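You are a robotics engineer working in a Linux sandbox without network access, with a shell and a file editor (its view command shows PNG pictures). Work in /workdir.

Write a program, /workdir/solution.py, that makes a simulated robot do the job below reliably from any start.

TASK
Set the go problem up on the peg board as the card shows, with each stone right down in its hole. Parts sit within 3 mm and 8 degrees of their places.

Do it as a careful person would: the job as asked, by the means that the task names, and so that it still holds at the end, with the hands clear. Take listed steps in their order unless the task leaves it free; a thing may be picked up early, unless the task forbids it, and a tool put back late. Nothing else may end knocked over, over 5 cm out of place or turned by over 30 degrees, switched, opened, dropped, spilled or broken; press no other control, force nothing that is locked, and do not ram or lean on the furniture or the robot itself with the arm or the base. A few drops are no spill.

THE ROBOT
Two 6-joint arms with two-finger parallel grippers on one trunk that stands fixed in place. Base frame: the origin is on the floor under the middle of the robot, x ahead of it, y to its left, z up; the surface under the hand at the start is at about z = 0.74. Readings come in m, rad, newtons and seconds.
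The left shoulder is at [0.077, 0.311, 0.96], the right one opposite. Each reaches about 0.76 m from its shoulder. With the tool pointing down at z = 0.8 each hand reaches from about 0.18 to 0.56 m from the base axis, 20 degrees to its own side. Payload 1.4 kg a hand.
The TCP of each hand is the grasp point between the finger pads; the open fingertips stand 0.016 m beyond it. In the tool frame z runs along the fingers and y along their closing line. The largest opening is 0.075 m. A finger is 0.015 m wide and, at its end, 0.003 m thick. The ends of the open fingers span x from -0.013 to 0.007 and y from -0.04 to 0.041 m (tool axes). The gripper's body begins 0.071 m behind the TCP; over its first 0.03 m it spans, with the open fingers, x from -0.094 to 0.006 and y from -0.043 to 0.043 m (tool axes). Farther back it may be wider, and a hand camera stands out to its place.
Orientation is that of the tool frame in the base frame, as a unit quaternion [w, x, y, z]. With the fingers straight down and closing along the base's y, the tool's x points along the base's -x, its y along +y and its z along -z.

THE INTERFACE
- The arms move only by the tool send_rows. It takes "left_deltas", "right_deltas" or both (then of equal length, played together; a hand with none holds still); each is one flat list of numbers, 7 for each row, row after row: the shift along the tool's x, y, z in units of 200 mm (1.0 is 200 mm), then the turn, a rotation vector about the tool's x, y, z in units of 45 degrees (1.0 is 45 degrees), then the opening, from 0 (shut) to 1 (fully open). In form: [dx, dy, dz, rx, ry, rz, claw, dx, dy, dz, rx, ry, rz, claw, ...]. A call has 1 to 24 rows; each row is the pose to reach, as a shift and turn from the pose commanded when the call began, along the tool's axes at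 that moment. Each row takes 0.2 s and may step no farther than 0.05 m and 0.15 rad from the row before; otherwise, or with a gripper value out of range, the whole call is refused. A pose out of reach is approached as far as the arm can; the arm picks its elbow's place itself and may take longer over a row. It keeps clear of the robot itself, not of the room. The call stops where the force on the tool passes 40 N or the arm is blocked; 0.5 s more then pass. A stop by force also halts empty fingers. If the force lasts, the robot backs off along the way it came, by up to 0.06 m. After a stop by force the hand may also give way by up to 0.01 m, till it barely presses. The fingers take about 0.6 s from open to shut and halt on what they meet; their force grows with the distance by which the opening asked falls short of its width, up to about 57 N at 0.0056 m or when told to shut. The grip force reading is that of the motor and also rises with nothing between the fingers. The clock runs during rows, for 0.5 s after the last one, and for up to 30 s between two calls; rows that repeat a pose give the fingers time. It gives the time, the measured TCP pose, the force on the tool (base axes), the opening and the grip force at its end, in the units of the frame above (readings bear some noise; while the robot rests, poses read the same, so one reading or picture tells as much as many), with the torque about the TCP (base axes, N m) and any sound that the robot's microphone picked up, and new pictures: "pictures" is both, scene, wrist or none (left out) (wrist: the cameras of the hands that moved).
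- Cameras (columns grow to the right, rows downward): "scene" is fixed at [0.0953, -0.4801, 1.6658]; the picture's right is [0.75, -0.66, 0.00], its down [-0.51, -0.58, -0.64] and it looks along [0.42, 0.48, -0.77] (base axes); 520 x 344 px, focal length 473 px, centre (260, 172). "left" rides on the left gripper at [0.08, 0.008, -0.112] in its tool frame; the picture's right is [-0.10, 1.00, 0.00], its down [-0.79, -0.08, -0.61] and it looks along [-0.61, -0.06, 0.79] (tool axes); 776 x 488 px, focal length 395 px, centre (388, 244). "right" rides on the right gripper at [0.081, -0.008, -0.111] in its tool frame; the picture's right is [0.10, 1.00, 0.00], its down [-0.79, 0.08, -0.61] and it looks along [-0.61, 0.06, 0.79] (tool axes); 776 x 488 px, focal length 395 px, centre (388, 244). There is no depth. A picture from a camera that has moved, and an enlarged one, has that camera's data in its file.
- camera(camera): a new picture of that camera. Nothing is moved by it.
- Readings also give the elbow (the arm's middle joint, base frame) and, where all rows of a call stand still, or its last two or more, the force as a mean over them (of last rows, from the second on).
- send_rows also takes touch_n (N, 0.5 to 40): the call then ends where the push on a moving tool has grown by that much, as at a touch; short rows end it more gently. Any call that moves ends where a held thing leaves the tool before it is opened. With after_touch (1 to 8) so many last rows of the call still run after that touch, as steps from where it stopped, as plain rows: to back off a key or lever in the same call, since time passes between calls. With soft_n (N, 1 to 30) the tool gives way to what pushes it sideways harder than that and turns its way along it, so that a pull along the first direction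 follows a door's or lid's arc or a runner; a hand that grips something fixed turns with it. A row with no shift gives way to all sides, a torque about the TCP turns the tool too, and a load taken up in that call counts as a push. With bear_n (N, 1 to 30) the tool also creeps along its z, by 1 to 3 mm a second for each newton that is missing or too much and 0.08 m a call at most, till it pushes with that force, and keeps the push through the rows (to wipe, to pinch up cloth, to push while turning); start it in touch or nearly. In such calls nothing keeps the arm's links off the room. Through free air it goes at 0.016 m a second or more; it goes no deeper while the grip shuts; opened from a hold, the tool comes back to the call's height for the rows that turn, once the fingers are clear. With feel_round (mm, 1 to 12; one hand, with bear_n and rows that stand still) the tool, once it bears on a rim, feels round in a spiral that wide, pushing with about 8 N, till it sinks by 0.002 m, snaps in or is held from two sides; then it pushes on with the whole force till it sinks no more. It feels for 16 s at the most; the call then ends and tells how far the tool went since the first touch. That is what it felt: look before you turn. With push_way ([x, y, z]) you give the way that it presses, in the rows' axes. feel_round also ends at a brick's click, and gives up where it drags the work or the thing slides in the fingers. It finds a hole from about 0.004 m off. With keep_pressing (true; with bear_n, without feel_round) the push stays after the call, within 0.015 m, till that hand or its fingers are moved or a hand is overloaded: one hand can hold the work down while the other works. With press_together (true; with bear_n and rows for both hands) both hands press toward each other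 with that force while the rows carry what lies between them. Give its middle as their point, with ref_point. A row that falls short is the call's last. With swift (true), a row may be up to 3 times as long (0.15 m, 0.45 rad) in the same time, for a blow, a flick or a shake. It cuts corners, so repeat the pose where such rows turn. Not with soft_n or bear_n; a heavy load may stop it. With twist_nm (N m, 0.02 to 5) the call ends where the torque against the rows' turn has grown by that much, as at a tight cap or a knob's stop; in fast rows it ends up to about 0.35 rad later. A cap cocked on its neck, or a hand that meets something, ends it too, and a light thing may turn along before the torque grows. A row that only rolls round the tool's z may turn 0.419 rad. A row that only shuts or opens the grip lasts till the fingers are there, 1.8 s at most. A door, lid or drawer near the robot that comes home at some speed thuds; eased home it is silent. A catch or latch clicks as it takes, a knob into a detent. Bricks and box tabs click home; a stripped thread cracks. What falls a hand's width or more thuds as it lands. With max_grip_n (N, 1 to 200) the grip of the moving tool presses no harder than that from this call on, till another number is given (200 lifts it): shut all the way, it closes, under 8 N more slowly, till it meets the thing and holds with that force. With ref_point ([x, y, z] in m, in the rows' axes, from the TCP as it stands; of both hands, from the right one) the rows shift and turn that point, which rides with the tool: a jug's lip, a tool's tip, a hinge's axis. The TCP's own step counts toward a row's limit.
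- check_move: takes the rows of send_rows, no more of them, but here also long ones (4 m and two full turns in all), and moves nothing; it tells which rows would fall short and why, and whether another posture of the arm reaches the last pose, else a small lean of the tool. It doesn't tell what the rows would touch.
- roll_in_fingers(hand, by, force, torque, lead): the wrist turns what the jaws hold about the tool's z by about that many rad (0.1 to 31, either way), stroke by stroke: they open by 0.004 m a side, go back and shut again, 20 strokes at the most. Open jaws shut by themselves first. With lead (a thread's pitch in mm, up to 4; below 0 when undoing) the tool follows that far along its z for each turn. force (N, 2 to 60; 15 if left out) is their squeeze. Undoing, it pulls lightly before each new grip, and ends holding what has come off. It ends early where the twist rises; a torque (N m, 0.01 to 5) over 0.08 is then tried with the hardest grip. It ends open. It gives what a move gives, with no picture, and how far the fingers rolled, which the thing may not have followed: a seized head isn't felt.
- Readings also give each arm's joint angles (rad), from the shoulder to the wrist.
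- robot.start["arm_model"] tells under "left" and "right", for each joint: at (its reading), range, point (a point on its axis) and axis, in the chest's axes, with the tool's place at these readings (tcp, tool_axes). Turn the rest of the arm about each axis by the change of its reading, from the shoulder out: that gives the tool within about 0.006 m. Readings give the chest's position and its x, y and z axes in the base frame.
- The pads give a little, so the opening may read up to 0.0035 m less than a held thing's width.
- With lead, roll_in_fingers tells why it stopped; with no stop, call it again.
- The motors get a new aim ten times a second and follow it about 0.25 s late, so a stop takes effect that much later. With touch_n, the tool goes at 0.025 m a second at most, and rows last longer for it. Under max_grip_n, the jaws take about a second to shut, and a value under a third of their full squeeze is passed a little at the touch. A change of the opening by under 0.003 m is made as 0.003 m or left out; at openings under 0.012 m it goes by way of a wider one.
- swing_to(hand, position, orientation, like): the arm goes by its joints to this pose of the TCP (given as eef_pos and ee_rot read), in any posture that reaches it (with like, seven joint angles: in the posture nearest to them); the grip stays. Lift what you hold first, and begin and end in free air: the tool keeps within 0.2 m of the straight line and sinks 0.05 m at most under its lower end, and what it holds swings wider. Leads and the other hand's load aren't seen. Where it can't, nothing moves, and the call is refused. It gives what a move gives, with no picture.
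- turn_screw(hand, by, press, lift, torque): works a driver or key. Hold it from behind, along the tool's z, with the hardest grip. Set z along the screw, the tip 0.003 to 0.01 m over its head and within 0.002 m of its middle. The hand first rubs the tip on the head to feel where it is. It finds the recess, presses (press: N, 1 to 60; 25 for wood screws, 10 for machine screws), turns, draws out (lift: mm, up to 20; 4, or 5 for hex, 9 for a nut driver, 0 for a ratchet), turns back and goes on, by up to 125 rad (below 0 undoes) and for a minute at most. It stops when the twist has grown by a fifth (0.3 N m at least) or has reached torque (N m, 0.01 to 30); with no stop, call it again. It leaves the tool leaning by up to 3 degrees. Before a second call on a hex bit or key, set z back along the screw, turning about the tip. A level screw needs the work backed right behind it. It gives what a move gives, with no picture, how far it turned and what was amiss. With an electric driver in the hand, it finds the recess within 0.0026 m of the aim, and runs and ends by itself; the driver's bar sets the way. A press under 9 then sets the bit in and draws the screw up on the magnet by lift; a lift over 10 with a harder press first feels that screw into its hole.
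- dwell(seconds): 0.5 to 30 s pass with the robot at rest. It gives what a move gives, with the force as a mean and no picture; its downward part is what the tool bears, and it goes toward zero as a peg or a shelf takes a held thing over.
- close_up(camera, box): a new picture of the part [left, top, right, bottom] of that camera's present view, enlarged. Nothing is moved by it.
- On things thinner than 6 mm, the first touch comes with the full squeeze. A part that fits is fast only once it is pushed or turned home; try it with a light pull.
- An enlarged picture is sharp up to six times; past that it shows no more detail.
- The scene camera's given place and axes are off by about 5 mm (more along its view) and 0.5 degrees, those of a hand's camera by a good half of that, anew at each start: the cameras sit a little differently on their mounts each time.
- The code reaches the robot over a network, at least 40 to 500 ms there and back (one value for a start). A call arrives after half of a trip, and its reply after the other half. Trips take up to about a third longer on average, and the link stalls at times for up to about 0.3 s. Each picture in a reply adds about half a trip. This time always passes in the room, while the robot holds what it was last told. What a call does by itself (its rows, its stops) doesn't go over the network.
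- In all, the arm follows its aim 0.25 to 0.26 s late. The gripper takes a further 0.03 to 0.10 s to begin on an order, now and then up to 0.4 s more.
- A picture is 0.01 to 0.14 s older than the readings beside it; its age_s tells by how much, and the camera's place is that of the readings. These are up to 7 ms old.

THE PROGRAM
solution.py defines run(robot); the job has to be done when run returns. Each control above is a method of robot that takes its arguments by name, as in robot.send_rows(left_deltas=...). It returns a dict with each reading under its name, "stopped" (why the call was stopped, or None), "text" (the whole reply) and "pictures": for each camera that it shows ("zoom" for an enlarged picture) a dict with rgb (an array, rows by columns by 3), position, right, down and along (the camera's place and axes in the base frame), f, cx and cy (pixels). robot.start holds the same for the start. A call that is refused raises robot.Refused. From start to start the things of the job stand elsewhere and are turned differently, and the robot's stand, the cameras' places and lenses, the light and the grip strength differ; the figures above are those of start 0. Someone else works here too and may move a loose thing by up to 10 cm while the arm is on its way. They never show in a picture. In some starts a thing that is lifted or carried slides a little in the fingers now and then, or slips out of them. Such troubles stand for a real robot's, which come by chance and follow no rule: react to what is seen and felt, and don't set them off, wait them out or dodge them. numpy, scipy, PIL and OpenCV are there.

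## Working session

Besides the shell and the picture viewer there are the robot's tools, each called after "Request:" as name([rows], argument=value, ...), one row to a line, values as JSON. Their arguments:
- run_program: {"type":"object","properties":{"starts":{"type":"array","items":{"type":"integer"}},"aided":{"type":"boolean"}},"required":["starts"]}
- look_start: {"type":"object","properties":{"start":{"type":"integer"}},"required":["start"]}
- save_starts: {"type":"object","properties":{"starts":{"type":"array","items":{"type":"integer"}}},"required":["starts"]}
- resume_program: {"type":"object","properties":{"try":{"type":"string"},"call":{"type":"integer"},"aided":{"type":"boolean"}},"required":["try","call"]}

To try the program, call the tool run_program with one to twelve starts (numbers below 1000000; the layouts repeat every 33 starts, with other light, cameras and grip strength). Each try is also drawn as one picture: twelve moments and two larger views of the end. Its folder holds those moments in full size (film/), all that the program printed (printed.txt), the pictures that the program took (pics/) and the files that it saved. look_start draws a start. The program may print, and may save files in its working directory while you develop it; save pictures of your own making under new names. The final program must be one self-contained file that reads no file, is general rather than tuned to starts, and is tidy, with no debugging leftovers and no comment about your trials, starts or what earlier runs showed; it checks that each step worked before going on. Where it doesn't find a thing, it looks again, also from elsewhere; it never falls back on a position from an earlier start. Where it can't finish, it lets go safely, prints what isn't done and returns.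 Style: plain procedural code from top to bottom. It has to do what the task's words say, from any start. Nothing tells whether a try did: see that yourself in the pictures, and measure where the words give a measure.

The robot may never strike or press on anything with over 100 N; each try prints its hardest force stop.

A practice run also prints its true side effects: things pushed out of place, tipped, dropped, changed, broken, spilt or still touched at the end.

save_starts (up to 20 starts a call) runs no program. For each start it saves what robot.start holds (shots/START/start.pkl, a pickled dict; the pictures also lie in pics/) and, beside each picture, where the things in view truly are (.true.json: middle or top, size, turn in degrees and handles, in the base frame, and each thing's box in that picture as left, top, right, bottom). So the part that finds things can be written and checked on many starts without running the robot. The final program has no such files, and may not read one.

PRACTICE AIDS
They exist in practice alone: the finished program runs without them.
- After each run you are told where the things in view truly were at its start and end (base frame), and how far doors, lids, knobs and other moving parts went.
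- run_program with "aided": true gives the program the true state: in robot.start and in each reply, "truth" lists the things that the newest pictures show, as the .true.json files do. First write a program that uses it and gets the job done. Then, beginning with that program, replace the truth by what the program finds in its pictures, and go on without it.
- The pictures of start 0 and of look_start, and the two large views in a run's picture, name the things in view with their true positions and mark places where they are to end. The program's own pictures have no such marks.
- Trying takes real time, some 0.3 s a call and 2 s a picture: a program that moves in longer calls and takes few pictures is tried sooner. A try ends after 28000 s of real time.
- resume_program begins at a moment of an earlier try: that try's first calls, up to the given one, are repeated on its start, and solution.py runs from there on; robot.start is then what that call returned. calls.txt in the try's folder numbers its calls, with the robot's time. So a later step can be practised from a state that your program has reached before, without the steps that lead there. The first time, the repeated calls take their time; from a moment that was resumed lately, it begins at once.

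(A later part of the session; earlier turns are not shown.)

```bash
cd /workdir; cat dev/p3.py
```

```text
# ---------------------------------------------------------------------------------------------- the card

def card_lines(view, pose, reach):
    """The offsets from the card's grid lines to the dark lines in the picture."""
    along = grid(np.arange(-3.5, 4), range(-4, 5), [0]) * CARD_PITCH
    points = placed(pose, np.r_[along, along[:, [1, 0, 2]]])
    ways = np.repeat(pose[1].T[:2], len(along), axis=0)
    pixels = project(view, points)
    normals = unit(project(view, points + MM * ways) - pixels)[:, ::-1] * [1, -1]
    line = pixels[:, None] + normals[:, None] * np.linspace(-reach, reach, 2 * int(reach) + 5)[:, None]
    left, middle, right = (sample(blurred(view["light"], 1.0), line + k * normals[:, None]) for k in (-4, 0, 4))
    offsets, depth = strongest(np.minimum(left, right) - middle, reach)
    return points, normals, offsets, np.minimum(depth / 0.06, 1) * sample(view["free"], pixels)


def read_card(arm, view):
    """Finds the card behind the board. Returns the colour, or None, of each point of its diagram that shows."""
    rim = np.array([(a, b, 0) for t in np.linspace(-0.85, 0.85, 9) for a, b in ((1, t), (t, 1), (t, -1))])
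    places = WORLD["board"][0] * [1, 1, 0] + grid(np.arange(0.12, 0.45, 0.008), np.arange(-0.15, 0.25, 0.005), [CARD_Z])
    wood, best = blurred(view["wood"], 1.5), (0.03, None)
    for heading in np.arange(-18, 19, 3) * DEG:
        R = about(2, heading) @ about(1, -CARD_SLOPE)
        inner, outer = (sample(wood, project(view, places[:, None] + rim @ R.T * (CARD_PANEL + k * MM))) for k in (-5, 5))
        score = np.clip(inner - outer, -0.15, 0.15).mean(1)
        best = max(best, (score.max(), (places[score.argmax()], R)), key=lambda entry: entry[0])
    if best[1] is None:
        return {}
    zoom = close_up(arm, view, best[1][0], 0.62)
    scale = zoom["f"] * MM / local(zoom["pose"], best[1][0])[2]
    pose = fit_body([zoom], best[1], card_lines, [20 * MM] * 3 + [3 * DEG] * 3, np.array([10, 8, 5, 3, 2]) * scale)
    points, _, offsets, weights = card_lines(zoom, pose, 4)
    missing = sample(zoom["free"], project(zoom, points)) - weights * (np.abs(offsets) < 2)
    if missing.reshape(2, 8, 9).sum(1).max() > 4 or weights.mean() < 0.5:
        return {}
    WORLD["card"] = pose
    nodes = grid(range(-4, 5), range(-4, 5), [0])
    discs, cells = (project(zoom, placed(pose, (nodes[:, None] + grid([-k, k], [-k, k], [0])) * CARD_PITCH)) for k in (0.16, 0.5))
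    shown = sample(zoom["free"], cells).min(1) > 0.9
    light, wood = (np.median(sample(blurred(zoom[key], 2), discs), 1) - np.median(sample(blurred(zoom[key], 2), cells), 1)
                   for key in ("light", "wood"))
    kinds = {"black": light < -0.6, "white": (light > 0) & (wood < -0.12), None: (np.abs(light) < 0.3) & (np.abs(wood) < 0.08)}
    return {(int(4 - y), int(x + 4)): kind for kind, fits in kinds.items() for x, y, _ in nodes[fits & shown]}


# --------------------------------------------------------------------------------------------- the racks

def solids():
    """The boxes of the robot's stand, the board, the card and the racks, each with its pose."""
    bodies = [((np.zeros(3), np.eye(3)), STAND_BOXES), (WORLD["board"], BOARD_BOXES), (WORLD["card"], CARD_BOXES)]
    bodies += [(rack, RACK_BOXES) for rack in WORLD["racks"]]
    return [(pose, box) for pose, boxes in bodies if pose is not None for box in boxes]


def unblocked(eyes, points):
    """Which lines of sight pass all solids."""
    clear = np.ones(len(points), bool)
    for pose, box in solids():
        t = (box[:, None] - local(pose, points)) / ((eyes - points) @ pose[1] + 1e-9)
        clear &= np.maximum(t.min(0).max(-1), 0.005) > np.minimum(t.max(0).min(-1), 1)
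    return clear


def in_sight(view, points):
    return (sample(view["free"], project(view, points)) > 0.9) & unblocked(view["pose"][0], points)


def level(points):
    """The height of what a stone would lie on at these places."""
    z = np.full(len(points), TABLE_Z)
    for pose, box in [(WORLD["board"], BOARD_BOXES[0])] + [(rack, RACK_BOXES[0]) for rack in WORLD["racks"]]:
        z[(np.abs(local(pose, points)[:, :2]) < box[1, :2]).all(1)] = pose[0][2]
    return z


def rack_edges(view, pose, reach):
    """The offsets from a rack's outline to where the wood ends in the picture."""
    corners = [placed(pose, box_corners(box)) for box in RACK_BOXES]
    outlines = [hull_outline(view, part, 4 * MM) for part in corners]
    points, normals = (np.concatenate(part) for part in zip(*outlines))
    pixels = project(view, points)
    covered = 1 - view["free"]
    for part in corners + [placed(WORLD["board"], box_corners(BOARD_BOXES[0]))]:
        paint_hull(covered, view, part, 1)
    offsets, contrast = strongest(-across(view["wood"], pixels, normals, reach, 1.5), reach)
    clear = (sample(covered, pixels + 3 * normals, 1.0) < 0.1) & (sample(view["free"], pixels) > 0.9)
    return points, normals, offsets, np.minimum(contrast / 0.12, 1) * clear


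def find_racks(views):
    """The poses of the racks that the views show."""
    WORLD["racks"] = []
    xs, ys = np.arange(0.18, 0.8, 2 * MM), np.arange(-0.6, 0.6, 2 * MM)
    places = grid(xs, ys, [RACK_Z])
    votes = np.zeros(len(places))
    for view in views:
        steep = np.flatnonzero(unit(view["pose"][0] - places)[:, 2] > 0.5)
        seen = steep[in_sight(view, places[steep] - 3 * MM * UP)]
        votes[seen] += np.where(sample(view["wood"], project(view, places[seen])) > WOODEN, 1, -1)
    mask = cv2.morphologyEx((votes > 0).astype(np.uint8).reshape(len(xs), len(ys)), cv2.MORPH_OPEN, np.ones((3, 3)))
    count, labels = cv2.connectedComponents(mask)
    racks = []
    for label in range(1, count):
        middle, sides, angle = cv2.minAreaRect((places[labels.ravel() == label, :2] / MM).astype(np.float32))
        if 150 < max(sides) < 230 and 70 < min(sides) < 130:
            pose = np.r_[np.array(middle) * MM, RACK_Z], about(2, (angle + 90 * (sides[1] > sides[0])) * DEG)
            near = [view for view in views if np.linalg.norm(view["pose"][0] - pose[0]) < 0.45]
            racks.append(fit_body(near, pose, rack_edges, [10 * MM, 10 * MM, 1e-6, 1e-6, 1e-6, 5 * DEG], (12, 8, 5, 4)))
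    return racks


# -------------------------------------------------------------------------------------------- the stones

def with_axis(centre, axis):
    """A stone's pose; its z runs from the peg to the head."""
    side = unit(np.cross(UP, axis) + [0, 1e-6, 0])
    return centre, np.array([np.cross(side, axis), side, axis]).T


def tilt_of(pose):
    return np.arccos(np.clip(pose[1][2, 2], -1, 1))


def resting_height(tilt):
    """How high a stone's middle is over what it lies on."""
    profile = np.r_[HEAD, PEG]
    return (profile[:, 0] * np.sin(tilt) - profile[:, 1] * np.cos(tilt)).max()


def profile_edges(profile, eye, spacing):
    """The visible edges of a convex body of revolution, in its own frame: points, tangents and weights."""
    distance, bearing = np.hypot(eye[0], eye[1]), np.arctan2(eye[1], eye[0])
    steps = np.diff(profile, axis=0)
    normals = unit(steps[:, ::-1] * [1, -1])
    # A band of the surface faces the eye where the cosine of the angle round the axis is above its limit.
    limits = ((normals * profile[:-1]).sum(1) - normals[:, 1] * eye[2]) / np.maximum(normals[:, 0] * distance, 1e-9)
    edges = []
    for k, (radius, height) in enumerate(profile[1:-1], 1):
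        count = int(2 * np.pi * radius / spacing)
        for angle in (np.arange(count) + 0.5) * 2 * np.pi / count:
            facing = int(np.cos(angle) > limits[k - 1]) + int(np.cos(angle) > limits[k])
            sharp = normals[k - 1] @ normals[k] < 0.8
            if facing == 1 or facing == 2 and sharp:
                edges.append((radius, height, angle, 0, 0, 1, 1 if facing == 1 else 0.2))
    for k in np.flatnonzero(np.abs(limits) < 1):
        count = int(np.linalg.norm(steps[k]) * distance / np.linalg.norm(eye) / spacing + 0.5)
        edges += [(*(profile[k] + steps[k] * (i + 0.5) / count), side * np.arccos(limits[k]), *steps[k], 0, 1)
                  for i in range(count) for side in (-1, 1)]
    radius, height, angle, outward, upward, around, weights = np.array(edges).reshape(-1, 7).T
    cos, sin = np.cos(angle + bearing), np.sin(angle + bearing)
    return np.c_[radius * cos, radius * sin, height], unit(np.c_[outward * cos - around * sin, outward * sin + around * cos, upward]), weights


def stone_outline(view, pose, spacing):
    """The points on a stone's edges that the camera sees, their normals in the picture and their weights."""
    eye, parts = local(pose, view["pose"][0]), []
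    for profile, other in ((HEAD, PEG), (PEG, HEAD)):
        points, tangents, weights = profile_edges(profile, eye, spacing)
        toward = points[:, None] + unit(eye - points)[:, None] * np.arange(0.5, 20, 0.7)[:, None] * MM
        wall = other[other[:, 0] > 0]
        hidden = (np.hypot(toward[..., 0], toward[..., 1]) < np.interp(toward[..., 2], wall[:, 1], wall[:, 0], 0, 0)).any(1)
        parts.append(np.c_[points, tangents, weights][~hidden])
    parts = np.concatenate(parts)
    points = placed(pose, parts[:, :3])
    normals = unit(project(view, points + 0.1 * MM * parts[:, 3:6] @ pose[1].T) - project(view, points))[:, ::-1] * [1, -1]
    return points, normals, parts[:, 6] * in_sight(view, points)


def edge_strength(view, pixels, normals):
    """How clearly, from 0 to 1, the picture has an edge with these normals at these pixels."""
    if "slopes" not in view:
        sigma = np.clip(view["f"] / 1100, 0.7, 1.5)
        both = blurred(view["rgb"] @ np.float32([[1 / 3, 1], [1 / 3, 0], [1 / 3, -1]]), sigma)
        brightness = blurred(both[..., 0], 7 * sigma)[..., None] + 8
        view["slopes"] = np.dstack(np.gradient(both, axis=(1, 0))) * np.float32(2.5 * np.hypot(sigma, 0.8)) / brightness
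    slopes = sample(view["slopes"], pixels)
    x, y = slopes[..., :2], slopes[..., 2:]
    normal, running = (np.linalg.norm(a * x + b * y, axis=-1) for a, b in
                         ((normals[..., :1], normals[..., 1:]), (normals[..., 1:], -normals[..., :1])))
    clear = np.maximum(normal - 1.5 * running, 0)
    return clear / (clear + 0.07)


def stone_edges(view, pose, reach):
    """The offsets from a stone's outline to the edges in the picture."""
    points, normals, weights = stone_outline(view, pose, 0.7 * MM)
    line = project(view, points)[:, None] + normals[:, None] * np.linspace(-reach, reach, 2 * int(reach) + 5)[:, None]
    strength = edge_strength(view, line, normals[:, None])
    offsets, peak = strongest((strength / (1 - strength)) ** 0.7, reach)
    return points, normals, offsets, weights * np.minimum(peak, 1.5) ** 2 / 2


def stone_match(view, pose):
    """How much of a stone's outline lies on edges, less a share for all that should, and how much should."""
    points, normals, weights = stone_outline(view, pose, 0.7 * MM)
    slack = max(0.15 * MM * pixels_per_metre(view, pose[0]), 0.5)
    line = project(view, points)[:, None] + normals[:, None] * np.array([-slack, 0, slack])[:, None]
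    return weights @ (edge_strength(view, line, normals[:, None]).max(1) - 0.3), weights.sum()


def pixels_per_metre(view, point):
    return view["f"] / local(view["pose"], point)[2]


def slide_outline(view, pose, reach):
    """Slides a stone across the line of sight to where its outline fits roughly. Returns the fit and the new middle."""
    scale = pixels_per_metre(view, pose[0]) * 0.5 * MM
    if "patch" not in view or np.abs((project(view, pose[0]) - view["patch"][0]) / scale - 80).max() > 30:
        corner = project(view, pose[0]) - 80 * scale
        pixels = corner + grid(range(320), range(320)).reshape(320, 320, 2) * scale / 2
        ways = np.arange(8) * np.pi / 8
        maps = [edge_strength(view, pixels, np.array([np.cos(way), np.sin(way)])) for way in ways]
        view["patch"] = corner, scale, np.array([blurred(cv2.dilate(m.astype(np.float32), np.ones((5, 5))), 2)[::2, ::2] for m in maps])
    corner, scale, maps = view["patch"]
    points, normals, weights = stone_outline(view, pose, 1.5 * MM)
    shifts = grid(*[range(-int(reach / 0.5 / MM), int(reach / 0.5 / MM) + 1)] * 2).astype(int)
    cells = np.clip(np.round((project(view, points) - corner) / scale).astype(int)[:, None] + shifts, 0, 159)
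    ways = np.round(np.arctan2(normals[:, 1], normals[:, 0]) * 8 / np.pi).astype(int) % 8
    fits = weights @ (maps[ways[:, None], cells[..., 0], cells[..., 1]] - 0.35)
    ray = rays(view, project(view, pose[0]) + shifts[fits.argmax()] * scale)
    return fits.max(), view["pose"][0] + ray * local(view["pose"], pose[0])[2]


def fit_stone(view, pose, shift, twist, slack, expected=None):
    """Fits a stone to one view, from within about the slack. It may well be off by that shift and twist."""
    reaches = np.maximum(np.array([1, 0.7, 0.5, 0.35, 0.3]) * slack * pixels_per_metre(view, pose[0]), 1.5)
    return fit_body([view], pose, stone_edges, [*np.broadcast_to(shift, 3), twist, twist, twist], reaches, expected=expected)


def all_axes(count):
    heights, angles = 1 - 2 * np.arange(count) / (count - 1), np.arange(count) * np.pi * (3 - 5 ** 0.5)
    return np.c_[np.sqrt(1 - heights ** 2) * np.cos(angles), np.sqrt(1 - heights ** 2) * np.sin(angles), heights]


def shifted(view, by):
    return dict(view, pose=(view["pose"][0] + by, view["pose"][1]))


def all_holes():
    """The mouths of the holes in the board and the racks, and for those of the board their column and row."""
    holes = [(column, row) for column in range(9) for row in range(9)]
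    mouths = [hole_place(hole) for hole in holes] + [mouth for rack in WORLD["racks"] for mouth in placed(rack, RACK_HOLES)]
    return np.array(mouths), holes + [None] * (len(mouths) - len(holes))


def nearest_hole(place):
    mouths, holes = all_holes()
    k = np.linalg.norm((mouths - place)[:, :2], axis=1).argmin()
    return mouths[k], holes[k]


def colour_of(views, centre):
    """Black or white, by the head's brightness against its surroundings."""
    angles = np.arange(24) * np.pi / 12
    ratios = []
    for view in views:
        circle = np.c_[np.cos(angles), np.sin(angles), 0 * angles] @ view["pose"][1].T * MM
        inside, outside = (np.concatenate([centre + radius * circle for radius in radii]) for radii in ((2, 4, 6), (13, 17)))
        inside, outside = inside[in_sight(view, inside)], outside[sample(view["free"], project(view, outside)) > 0.9]
        if len(inside) > 30 and len(outside) > 8:
            ratios.append(np.median(sample(view["light"], project(view, inside))) - np.median(sample(view["light"], project(view, outside))))
    return None if not ratios else "black" if np.median(ratios) < -0.35 else "white"


def resting_stone(views, place):
    """How a stone near the place lies, from several close views. Returns its pose and how well it matches."""
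    floors = set(level(place + grid([-0.005, 0.005], [-0.005, 0.005], [0])))
    ways = [(axis, floor + resting_height(np.arccos(axis[2]))) for floor in floors for axis in all_axes(260)]
    if max(floors) > TABLE_Z:
        ways += [(axis, max(floors) + height * MM) for axis in all_axes(260)[:8] for height in (5, 9, 12)]
    guesses = []
    for axis, height in ways:
        fit, middle = slide_outline(views[0], with_axis(at_height(views[0], project(views[0], place), height), axis), 7 * MM)
        middle = at_height(views[0], project(views[0], middle), height)
        others = [slide_outline(view, with_axis(middle, axis), 3 * MM) for view in views[1:]]
        guesses.append((fit + sum(other[0] for other in others), axis, [middle] + [other[1] for other in others]))
    results = []
    for _ in range(5):
        _, axis, middles = max(guesses, key=lambda guess: guess[0])
        guesses = [guess for guess in guesses if guess[1] @ axis < np.cos(22 * DEG) or abs(guess[2][0][2] - middles[0][2]) > 13 * MM]
        pose = with_axis(middles[0], axis)
        for slack in (1.5 * MM, 0.8 * MM):
            middles = [fit_stone(view, (middle, pose[1]), 1.5 * MM, 3 * DEG, slack)[0] for view, middle in zip(views, middles)]
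            together = [shifted(view, pose[0] - middle) for view, middle in zip(views, middles)]
            reach = slack * pixels_per_metre(views[0], pose[0])
            pose = fit_body(together, pose, stone_edges, [0.1 * MM] * 3 + [10 * DEG] * 3, reach * np.array([1, 0.7, 0.5]))
        fit, size = np.sum([stone_match(view, pose) for view in together], axis=0)
        rests = np.abs(RESTING_TILTS - tilt_of(pose)).min() < 6 * DEG
        results.append((fit + 4 * rests, fit / max(size, 60), with_axis(crossing(views, middles), pose[1][:, 2])))
    _, match, pose = max(results, key=lambda result: result[0])
    return pose, match


def crossing(views, points):
    """The place that best fits points which each view knows well across its line of sight and less well along it."""
    ways = [unit(point - view["pose"][0]) for view, point in zip(views, points)]
    trust = [np.eye(3) - 0.8 * np.outer(way, way) for way in ways]
    return np.linalg.solve(sum(trust), sum(A @ point for A, point in zip(trust, points)))


def blob_scores(view, places):
    """How much it looks like a stone's head at these places (no wood inside, an edge all round), and which show whole."""
    ray = unit(places - view["pose"][0])
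    side = unit(np.cross(ray, view["pose"][1][:, 1]))
    middles = project(view, places)
    a, b = (project(view, places + MM * way) - middles for way in (side, np.cross(ray, side)))
    angles = np.arange(14)[:, None] * np.pi / 7
    spokes = a[:, None] * np.cos(angles) + b[:, None] * np.sin(angles)
    colour = blurred(np.dstack([view["light"], 1.5 * view["wood"], view["free"]]), 0.7)
    rings = np.array([sample(colour, middles[:, None] + radius * spokes) for radius in (4, 6.5, 9, 11.5, 14)])
    steps = np.linalg.norm(np.diff(rings[..., :2], axis=0), axis=-1)
    edges = np.maximum(steps[1:3].max(0) - 0.5 * np.minimum(steps[0], steps[3]), 0)
    edges = np.sort(edges / (edges + 0.1), axis=1)[:, :10].mean(1)
    return edges * (rings[0, ..., 1].mean(1) < 1.5 * WOODEN), rings[:4, ..., 2].min(axis=(0, 2)) > 0.9


def stone_places(views):
    """Where the views suggest a stone, the clearest first."""
    xs, ys = np.arange(0.18, 0.78, 2 * MM), np.arange(-0.62, 0.62, 2 * MM)
    places = grid(xs, ys, [0])
    floor = level(places)
    places[:, 2] = floor + np.where(floor > TABLE_Z, 8, 13) * MM
    sums, weights = np.zeros((2, len(xs), len(ys)), np.float32)
    for view in views:
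        toward = view["pose"][0] - places
        quality = np.clip(toward[:, 2] / (toward ** 2).sum(1) - 1.6, 0, 2)
        seen = np.flatnonzero(quality)
        seen = seen[in_sight(view, places[seen])]
        scores, weight = np.zeros((2, len(places)), np.float32)
        scores[seen], weight[seen] = blob_scores(view, places[seen])
        scores, weight = (scores * weight).reshape(sums.shape), (weight * quality).reshape(sums.shape)
        sums += weight * blurred(cv2.dilate(scores, np.ones((3, 3))), 0.7)
        weights += weight
    scores = sums / (weights + 0.2)
    peaks = np.flatnonzero((scores == cv2.dilate(scores, np.ones((13, 13)))) & (scores > 0.3))
    return [(places[k], scores.flat[k]) for k in peaks[np.argsort(-scores.flat[peaks])]]
```

```bash
cd /workdir; cat dev/p4.py
```

```text
# ----------------------------------------------------------------------------------------- keeping clear

def gripper_points():
    """Points on the shut gripper's surface in the tool frame, and which way each moves as it opens."""
    points = []
    for z in np.r_[16, 14.8, np.arange(12, -9, -3), np.arange(-12, -58, -7.5)] * MM:
        back, front, inner, outer = (np.interp(-z, -FINGER[:, 0], FINGER[:, k]) for k in range(1, 5))
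        points.append(grid(np.linspace(back, front, 6), [-outer, -inner - 1e-6, inner + 1e-6, outer], [z]))
    fingers = np.concatenate(points)
    rest = np.r_[grid(np.linspace(-94, 6, 7), np.linspace(-56, 56, 7), [-57, -100]) * MM,
                 [0.085, 0, -0.12] + 0.03 * all_axes(30), WRIST + 0.05 * all_axes(20)]
    return np.r_[fingers, rest], np.r_[np.sign(fingers) * [0, 0.5, 0], 0 * rest]


def clearances(poses, gaps, but=None):
    """For tool poses, how far the gripper stays from the table, from each box and from each stone."""
    shut, opens = gripper_points()
    points = poses[0][:, None] + (shut + np.reshape(gaps, (-1, 1, 1)) * opens) @ poses[1].transpose(0, 2, 1)
    distances = [points[..., 2] - TABLE_Z]
    for pose, box in solids():
        beyond = np.abs(local(pose, points) - box.mean(0)) - np.ptp(box, axis=0) / 2
        distances.append(np.linalg.norm(np.maximum(beyond, 0), axis=-1) + np.minimum(beyond.max(-1), 0))
    for stone in WORLD["stones"]:
        if stone is not but and np.linalg.norm(poses[0] - stone["pose"][0], axis=1).min() < 0.17:
            for along, radius in [(0, 9.8)] if stone["seated"] else [(0, 9.8), (-9, 3.5), (-13.5, 3.2)]:
                off = points - placed(stone["pose"], along * MM * UP)
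                distances.append(np.sqrt(off[..., 0] ** 2 + off[..., 1] ** 2 + np.maximum(off[..., 2], 0) ** 2) - radius * MM)
    doubt = 0.04 * np.maximum(np.linalg.norm(shut - FINGER[0, 0] * UP, axis=1) - 0.015, 0)
    return np.array([(distance - doubt).min(1) for distance in distances])


def reach_costs(arm, poses):
    """What it costs the arm to take up tool poses and to rise from them; infinite out of its reach."""
    above = poses[0] + np.maximum(CARRY_Z + 0.03 - poses[0][:, 2:], 0) * UP, poses[1]
    room = np.minimum(joint_room(arm, motor_joints(arm, poses)), joint_room(arm, motor_joints(arm, above)))
    return np.where(room > 0.06, 3 * np.maximum(0.4 - room, 0) ** 2, np.inf)


def best_pose(arm, poses, costs, gaps, but=None):
    """The least cost among the tool poses that the arm reaches and that keep clear, and that pose's number."""
    costs, gaps = costs + reach_costs(arm, poses), np.broadcast_to(gaps, len(poses[0]))
    order, best = np.argsort(costs), (np.inf, None)
    for first in range(0, len(order), 40):
        part = order[first:first + 40]
        part = part[costs[part] < best[0] - 0.03]
        if not len(part):
            break
        room = clearances((poses[0][part], poses[1][part]), gaps[part], but)
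        total = costs[part] + np.where(room.min(0) > 0, (np.maximum(1 - room / (4 * MM), 0) ** 3).sum(0), np.inf)
        if total.min() < best[0]:
            best = total.min(), part[total.argmin()]
    return best


def height_over_things(arm, q):
    """How far the lowest point of the gripper, or of the stone in it, is over the height for travelling."""
    points = gripper_points()[0]
    if arm["held"]:
        points = np.r_[points, placed(arm["held"]["pose"], np.r_[9.8 * MM * all_axes(20), [-PEG_TIP * UP]])]
    p, R = true_pose(arm, q)
    return (p[..., 2:] + R[..., 2, :] @ points.T).min(-1) - CARRY_Z


def straight(arm, q, shift):
    """Waypoints that shift the tool along a straight line."""
    p, R = true_pose(arm, q)
    parts = np.linspace(0, 1, int(np.linalg.norm(shift) / (8 * MM)) + 2)[1:, None]
    return list(np.clip(motor_joints(arm, (p + parts * shift, R)), JOINT_MIN, JOINT_MAX))


def rise(arm, q):
    return straight(arm, q, max(-height_over_things(arm, q), 0) * UP)


def travel(arm, goal, opening=None):
    """Goes up, over everything on the table and down to the joint angles, arriving from the usual side."""
    up, down = rise(arm, arm["aim"]), rise(arm, goal - RUN_UP)[::-1]
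    for via in ([], [np.r_[(up[-1][0] + goal[0]) / 2, PARKED[1:]]]):
        corners = [up[-1], *via, down[0]]
        path = np.concatenate([np.linspace(a, b, int(np.abs(b - a).max() / 0.1) + 2)[1:] for a, b in zip(corners, corners[1:])])
        for _ in range(3):
            reach = np.linalg.norm((true_pose(arm, path)[0] - arm["base"])[:, :2], axis=1)
            path[:, 1] -= np.maximum(-height_over_things(arm, path), 0) / reach
        if len(path) < 3 or clearances(true_pose(arm, path[:-1]), arm["opening"]).min() > 3 * MM:
            break
    if height_over_things(arm, arm["aim"]) < -2 * MM:
        move(arm, up, step=0.012)
    send(arm, path_rows(arm, path, 0.045) + path_rows(dict(arm, aim=path[-1]), down[1:] + [goal - RUN_UP] * 2 + [goal] * 2, 0.012), opening)


def settle(arm, goal, onward=(), **options):
    """Backs off a little and comes to nearby joint angles from the usual side."""
    move(arm, [goal - RUN_UP] * 2 + [goal, *onward], step=0.008, rest=1, **options)


def park(arm):
    if np.abs(arm["aim"] - PARKED * [arm["side"], 1, 1, 1, 1, 1]).max() > 0.01:
        travel(arm, PARKED * [arm["side"], 1, 1, 1, 1, 1])


def use(arm):
    """Gets the other arm out of this one's way."""
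    for other in ARMS.values():
        if other is not arm:
            park(other)
    return arm


# -------------------------------------------------------------------------------------------- viewpoints

def viewpoints(arm, point, distances):
    """Tool poses that show the point above the fingertips, and their lines of sight."""
    heading, slant, distance = grid(np.arange(0, 360, 15) * DEG, np.arange(-20, 46, 8) * DEG, distances).T
    R = tool_turn(heading, slant)
    sight = R @ arm["mount"][1] @ unit(np.array([0, -0.27, 1]))
    poses = point - distance[:, None] * sight - R @ arm["mount"][0], R
    high = height_over_things(arm, motor_joints(arm, poses)) > -8 * MM
    return (poses[0][high], R[high]), sight[high]


def view_of(arm, point, distances, costs):
    """Looks at the point from the reachable viewpoint of least costs(lines of sight). Returns None if there is none."""
    poses, sights = viewpoints(arm, point, distances)
    detour = 0.05 * np.abs(motor_joints(arm, poses) - arm["aim"]).max(1)
    k = best_pose(arm, poses, costs(sights) + detour, IDLE_OPENING)[1]
    if k is None:
        return None
    travel(use(arm), motor_joints(arm, (poses[0][k], poses[1][k])), IDLE_OPENING)
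    return look(arm)


def nearer_arms(point):
    return sorted(ARMS.values(), key=lambda arm: np.linalg.norm(arm["base"] - point))


def new_stone(colour, pose):
    """A stone at rest: down in a hole if it is seen there, else on what lies under it."""
    mouth, hole = nearest_hole(pose[0])
    if tilt_of(pose) < 8 * DEG and np.linalg.norm((pose[0] - mouth)[:2]) < 6 * MM and pose[0][2] < mouth[2] + SEATED + 3 * MM:
        return {"colour": colour, "pose": (mouth + SEATED * UP, np.eye(3)), "seated": True, "hole": hole}
    height = level(pose[0][None])[0] + resting_height(tilt_of(pose))
    if abs(pose[0][2] - height) < 5 * MM and (height < BOARD_Z or tilt_of(pose) > 30 * DEG):
        pose = np.r_[pose[0][:2], height], pose[1]
    return {"colour": colour, "pose": pose, "seated": False, "hole": None}


def inspect(place):
    """Looks closely at the place from three sides. Returns the stone that is there, or None."""
    arm, views = nearer_arms(place)[0], []
    around = place + 6 * MM * all_axes(12) * [1, 1, 0.5]

    def costs(sights):
        hidden = 1 - np.mean([unblocked(point - 0.2 * sights, np.tile(point, (len(sights), 1))) for point in around], axis=0)
        alike = [sights @ unit(place - view["pose"][0]) for view in views] or [-sights[:, 2]]
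        return 3 * hidden + 2 * (np.max(alike, axis=0) if views else -alike[0]) + 4 * np.maximum(sights[:, 2] + 0.68, 0)

    for _ in range(3):
        view = view_of(arm, place, [0.19, 0.22, 0.27], costs)
        if view is None:
            return None
        views.append(close_up(arm, view, place, 0.09))
    pose, match = resting_stone(views, place)
    colour = colour_of(views, pose[0])
    log('inspect',place,'->',colour,pose[0],'tilt %.0f match %.2f'%(tilt_of(pose)/DEG,match),LAST[0])  # DEV
    return new_stone(colour, pose) if match > 0.26 and colour else None


def seated_stone(views, place):
    """The stone that sits in the hole at this place, if the wide views show it clearly so; else None."""
    pose = nearest_hole(place)[0] + SEATED * UP, np.eye(3)
    if np.linalg.norm((pose[0] - place)[:2]) > 7 * MM:
        return None
    views = [view for view in views if in_sight(view, pose[0] + 10 * MM * all_axes(12) * [1, 1, 0.3]).all()]
    views = sorted(views, key=lambda view: np.linalg.norm(view["pose"][0] - pose[0]))[:3]
    matches = []
    for view in views:
        found = fit_stone(view, (slide_outline(view, pose, 3 * MM)[1], pose[1]), 0.3 * MM, 0.01 * DEG, MM)
        matches.append(np.divide(*stone_match(view, found)))
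    colour = colour_of(views, pose[0])
    return new_stone(colour, pose) if colour and np.mean(matches) > 0.38 else None


def survey(widely):
    """Looks the table over and notes the racks and all stones afresh. Each degree of widely looks farther and anew."""
    targets = WORLD["board"][0] + np.r_[grid([-0.09, 0.07], [-0.31, -0.18, -0.06, 0.06, 0.18, 0.31], [0])]
    if widely:
        targets = np.r_[targets, grid([0.27], np.arange(-0.45, 0.5, 0.15), [TABLE_Z]), grid([0.4, 0.55], [-0.5, 0.5], [TABLE_Z]),
                        grid([0.68], [-0.4, -0.2, 0.2, 0.4], [TABLE_Z])]
    lean = about(2, 2.4 * WORLD["surveys"]) @ [0.25 * (WORLD["surveys"] > 0), 0, -1]
    WORLD["surveys"] += 1
    board, views = WORLD["board"], []
    for target in sorted(targets, key=lambda point: (nearer_arms(point)[0]["side"], np.round(point[0], 1), point[1] * (-1) ** round(point[0] * 10))):
        views.append(view_of(nearer_arms(target)[0], target, [0.27, 0.3], lambda sights: -sights @ lean))
    if WORLD["board"] is not board:
        return survey(widely)
    views = [view for view in views if view]
    WORLD["racks"] = find_racks(views)
    places = [place for place, score in stone_places(views) if score > (0.47, 0.47, 0.41, 0.36)[min(widely, 3)]][:30]
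    seated = [seated_stone(views, place) for place in places]
    WORLD["stones"] = [stone for stone in seated if stone]
    log('survey',widely,'racks',[r[0] for r in WORLD['racks']],'seated',len(WORLD['stones']),'inspect',[p[:2] for p,s in zip(places,seated) if not s])  # DEV
    for place in sorted((place for place, stone in zip(places, seated) if not stone), key=lambda place: place[1]):
        note(inspect(place))


def note(stone):
    """Adds a stone to the known ones, in the place of any that was thought to be there."""
    if stone:
        WORLD["stones"] = [known for known in WORLD["stones"] if np.linalg.norm(known["pose"][0] - stone["pose"][0]) > 11 * MM] + [stone]


# ---------------------------------------------------------------------------------------------- planning

def lean_in_hand(held):
    """The slant that the tool has when the stone in it is upright, and how askew the stone is between the fingers."""
    axis = held[1][:, 2]
    return np.arctan2(-axis[0], -axis[2]), abs(np.arcsin(axis[1]))


def hold_point(lean):
    """Where the stone's middle should be in the tool frame: deep enough, yet so that the fingertips clear the board."""
    x = 1.5 * MM * np.clip(lean / (20 * DEG), -1, 1)
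    depth = (SEATED - 1.3 * MM - (5.6 * MM - np.abs(x)) * np.abs(np.sin(lean))) / np.maximum(np.cos(lean), 0.1)
    upright = np.abs(lean) < 43 * DEG
    return np.stack([x * upright, 0 * x, FINGER[0, 0] - np.where(upright, depth, 5 * MM)], -1)


def holding(stones, held):
    """The tool poses that put the held stone at these poses."""
    R = stones[1] @ held[1].T
    return stones[0] - R @ held[0], R


def plan_setting(arm, held, hole, but=None, variety=0.0):
    """The cost of setting a stone, held so, in the hole, and the stone's pose and the opening to let it go with."""
    spin, gaps, short = grid(np.arange(0, 360, 7.5) * DEG, [26 * MM, 22 * MM], [0, 2.5 * MM, 5 * MM]).T
    stones = hole_place(hole) + (SEATED + short[:, None]) * UP, WORLD["board"][1] @ about(2, spin)
    p, R = holding(stones, held)
    mouths = all_holes()[0][:81]
    taken = [stone["pose"][0] for stone in WORLD["stones"] if stone is not but] + [stones[0][0]]
    mouths = mouths[cKDTree(taken).query(mouths)[0] > 15 * MM]
    seen = (mouths - (p + 15 * MM * UP + R @ arm["mount"][0])[:, None]) @ R @ arm["mount"][1]
    pixels = project(dict(arm["lens"], pose=(np.zeros(3), np.eye(3))), seen)
    rings = ((sample(arm["free"], pixels) > 0.9) & (np.linalg.norm(seen, axis=-1) < 0.26)).sum(1)
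    costs = 0.1 * np.maximum(20 - rings, 0) + 0.15 * (gaps < 25 * MM) + short / (3 * MM) + variety * np.repeat(RANDOM.random(48), 6)
    cost, k = best_pose(arm, (p, R), costs, gaps, but)
    return (cost, None, None) if k is None else (cost, (stones[0][k], stones[1][k]), gaps[k])


def spare_holes():
    """Free holes that the problem leaves empty, those first that both arms reach best."""
    used = np.array([hole_place(hole) for hole in WORLD["wanted"]] + [stone["pose"][0] for stone in WORLD["stones"]])
    mouths, holes = all_holes()
    room = cKDTree(used).query(mouths[:81])[0]
    far = np.max([np.linalg.norm((mouths[:81] - arm["base"])[:, :2], axis=1) for arm in ARMS.values()], axis=0)
    return [holes[k] for k in np.argsort(far + 0.04 * (room < 35 * MM)) if room[k] > 27 * MM]


def plan_laying(arm, held):
    """A pose on free table for the held stone, as near upright as can be and handy for the next grip."""
    spots = grid(np.arange(0.27, 0.43, 0.035), arm["side"] * np.arange(-0.04, 0.3, 0.06), [TABLE_Z + 0.01])
    room = clearances((spots + 0.02 * UP, np.tile(DOWN, (len(spots), 1, 1))), 0.02)[1:].min(0)
    edge = np.min([(np.abs(local(pose, spots) - box.mean(0)) - np.ptp(box, axis=0) / 2).max(1) for pose, box in solids()], axis=0)
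    spots = spots[(edge > 0.045) & (room > 0.02)]
    spot, azimuth, way, spin = grid(range(len(spots)), np.arange(0, 360, 15) * DEG, range(3), np.arange(0, 360, 10) * DEG).T
    tilts = RESTING_TILTS[1:4]
    R = about(2, azimuth) @ about(1, tilts[way.astype(int)]) @ about(2, spin)
    centres = np.c_[spots[spot.astype(int), :2], TABLE_Z + np.array([resting_height(tilt) for tilt in tilts])[way.astype(int)]]
    p, tool = holding((centres, R), held)
    costs = np.array([0, 1, 1.2])[way.astype(int)] + 0.2 * (np.arccos(-tool[:, 2, 2]) / (35 * DEG)) ** 4 + 6 * tool[:, 2, 1] ** 2
    costs += reach_costs(arm, (centres, tool_turn(azimuth, -33 * DEG))) + 0.3 * np.linalg.norm(centres - [0.33, 0.1 * arm["side"], TABLE_Z], axis=1)
    for _ in range(12):
        k = best_pose(arm, (p, tool), np.where(costs < 3, costs, np.inf), 28 * MM)[1]
        if k is None:
            break
        again = centres[k][None] - FINGER[0, 0] * UP @ tool_turn(azimuth[k], -33 * DEG).T, tool_turn(azimuth[k:k + 1], -33 * DEG)
        if clearances(again, 28 * MM)[1:].min() > 8 * MM:
            return centres[k], R[k]
        costs[(spot == spot[k]) & (np.abs(azimuth - azimuth[k]) < 20 * DEG)] = np.inf
    raise Trouble("no free place to lay a stone down")


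def failures_at(place):
    return sum(np.linalg.norm(failed - place) < 15 * MM for failed in WORLD["failures"])


def plan_grip(arm, stone, hole):
    """The best grip on a stone that is bound for the hole: its cost, the tool's pose in the stone's frame, the opening."""
    pose = stone["pose"]
    leans = np.arange(-177.5, 180, 5) * DEG
    steps = np.select([np.abs(leans) < 93 * DEG, np.abs(leans) < 159 * DEG], [1.6, 2.6], 3.6) + 0.4 * (np.abs(leans) > 126 * DEG)
    if stone["seated"]:
        steps[:] = np.inf
    for k in np.flatnonzero((leans > (0 if stone["seated"] else LEAST_LEAN)) & (leans < 43 * DEG)):
        held = inverse((-tool_turn(0, leans[k]) @ hold_point(leans[k]), tool_turn(0, leans[k])))
        onward = min(plan_setting(arm, held, hole, stone)[0], np.inf if stone["hole"] else 1.6)
        steps[k] = min(steps[k], onward + 0.25 * ((leans[k] - 22 * DEG) / (20 * DEG)) ** 2)
    # Square grips, across the head's straight side.
    spin, k, gaps, higher = grid(np.arange(0, 360, 10) * DEG, range(len(leans)), [26 * MM, 22 * MM], [0, 2 * MM]).T
    k = k.astype(int)
    R, holds = tool_turn(spin, leans[k]), hold_point(leans[k]) + higher[:, None] * UP
    costs = steps[k] + 0.3 * (gaps < 25 * MM) + np.where(holds[:, 2] > 14.9 * MM, np.inf, 0.3 * (higher > 0))
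    # Rough grips from any side, only to move the stone to free table.
    if not stone["seated"]:
        heading, slant, margin, depth = grid(np.arange(0, 360, 10) * DEG, np.arange(-10, 41, 10) * DEG, [7 * MM, 3 * MM], [6 * MM, 3 * MM]).T
        rough = pose[1].T @ tool_turn(heading, slant)
        profile, along = np.r_[HEAD, PEG], rough[:, 2:, 1]
        left, right = ((profile[:, 0] * np.sqrt(1 - along ** 2) + side * profile[:, 1] * along).max(1) for side in (1, -1))
        R, gaps = np.r_[R, rough], np.r_[gaps, left + right + margin]
        holds = np.r_[holds, np.c_[0 * depth, (right - left) / 2, FINGER[0, 0] - depth]]
        costs = np.r_[costs, 4.5 + 0.3 * (margin < 5 * MM) + 0.3 * (depth < 5 * MM)]
    offsets = -np.einsum("nij,nj->ni", R, holds)
    p, tool = placed(pose, offsets), pose[1] @ R
    slant = np.arccos(np.clip(-tool[:, 2, 2], -1, 1))
    costs += np.where((slant < 46 * DEG) & (np.abs(tool[:, 2, 1]) < 0.4), 0.15 * (slant / (35 * DEG)) ** 4 + 3 * tool[:, 2, 1] ** 2, np.inf)
    eyes = p + 0.04 * UP + tool @ arm["mount"][0]
    hidden = 1 - np.mean([unblocked(eyes, np.tile(point, (len(p), 1))) for point in pose[0] + all_axes(8) * [6 * MM, 6 * MM, 3 * MM]], axis=0)
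    variety = (0.05 + failures_at(pose[0])) * np.tile(RANDOM.random(61), len(p))[:len(p)]
    cost, k = best_pose(arm, (p, tool), costs + 2.5 * hidden ** 2 + variety, gaps, stone)
    return (cost, None, None) if k is None else (cost, (offsets[k], R[k]), gaps[k])
```

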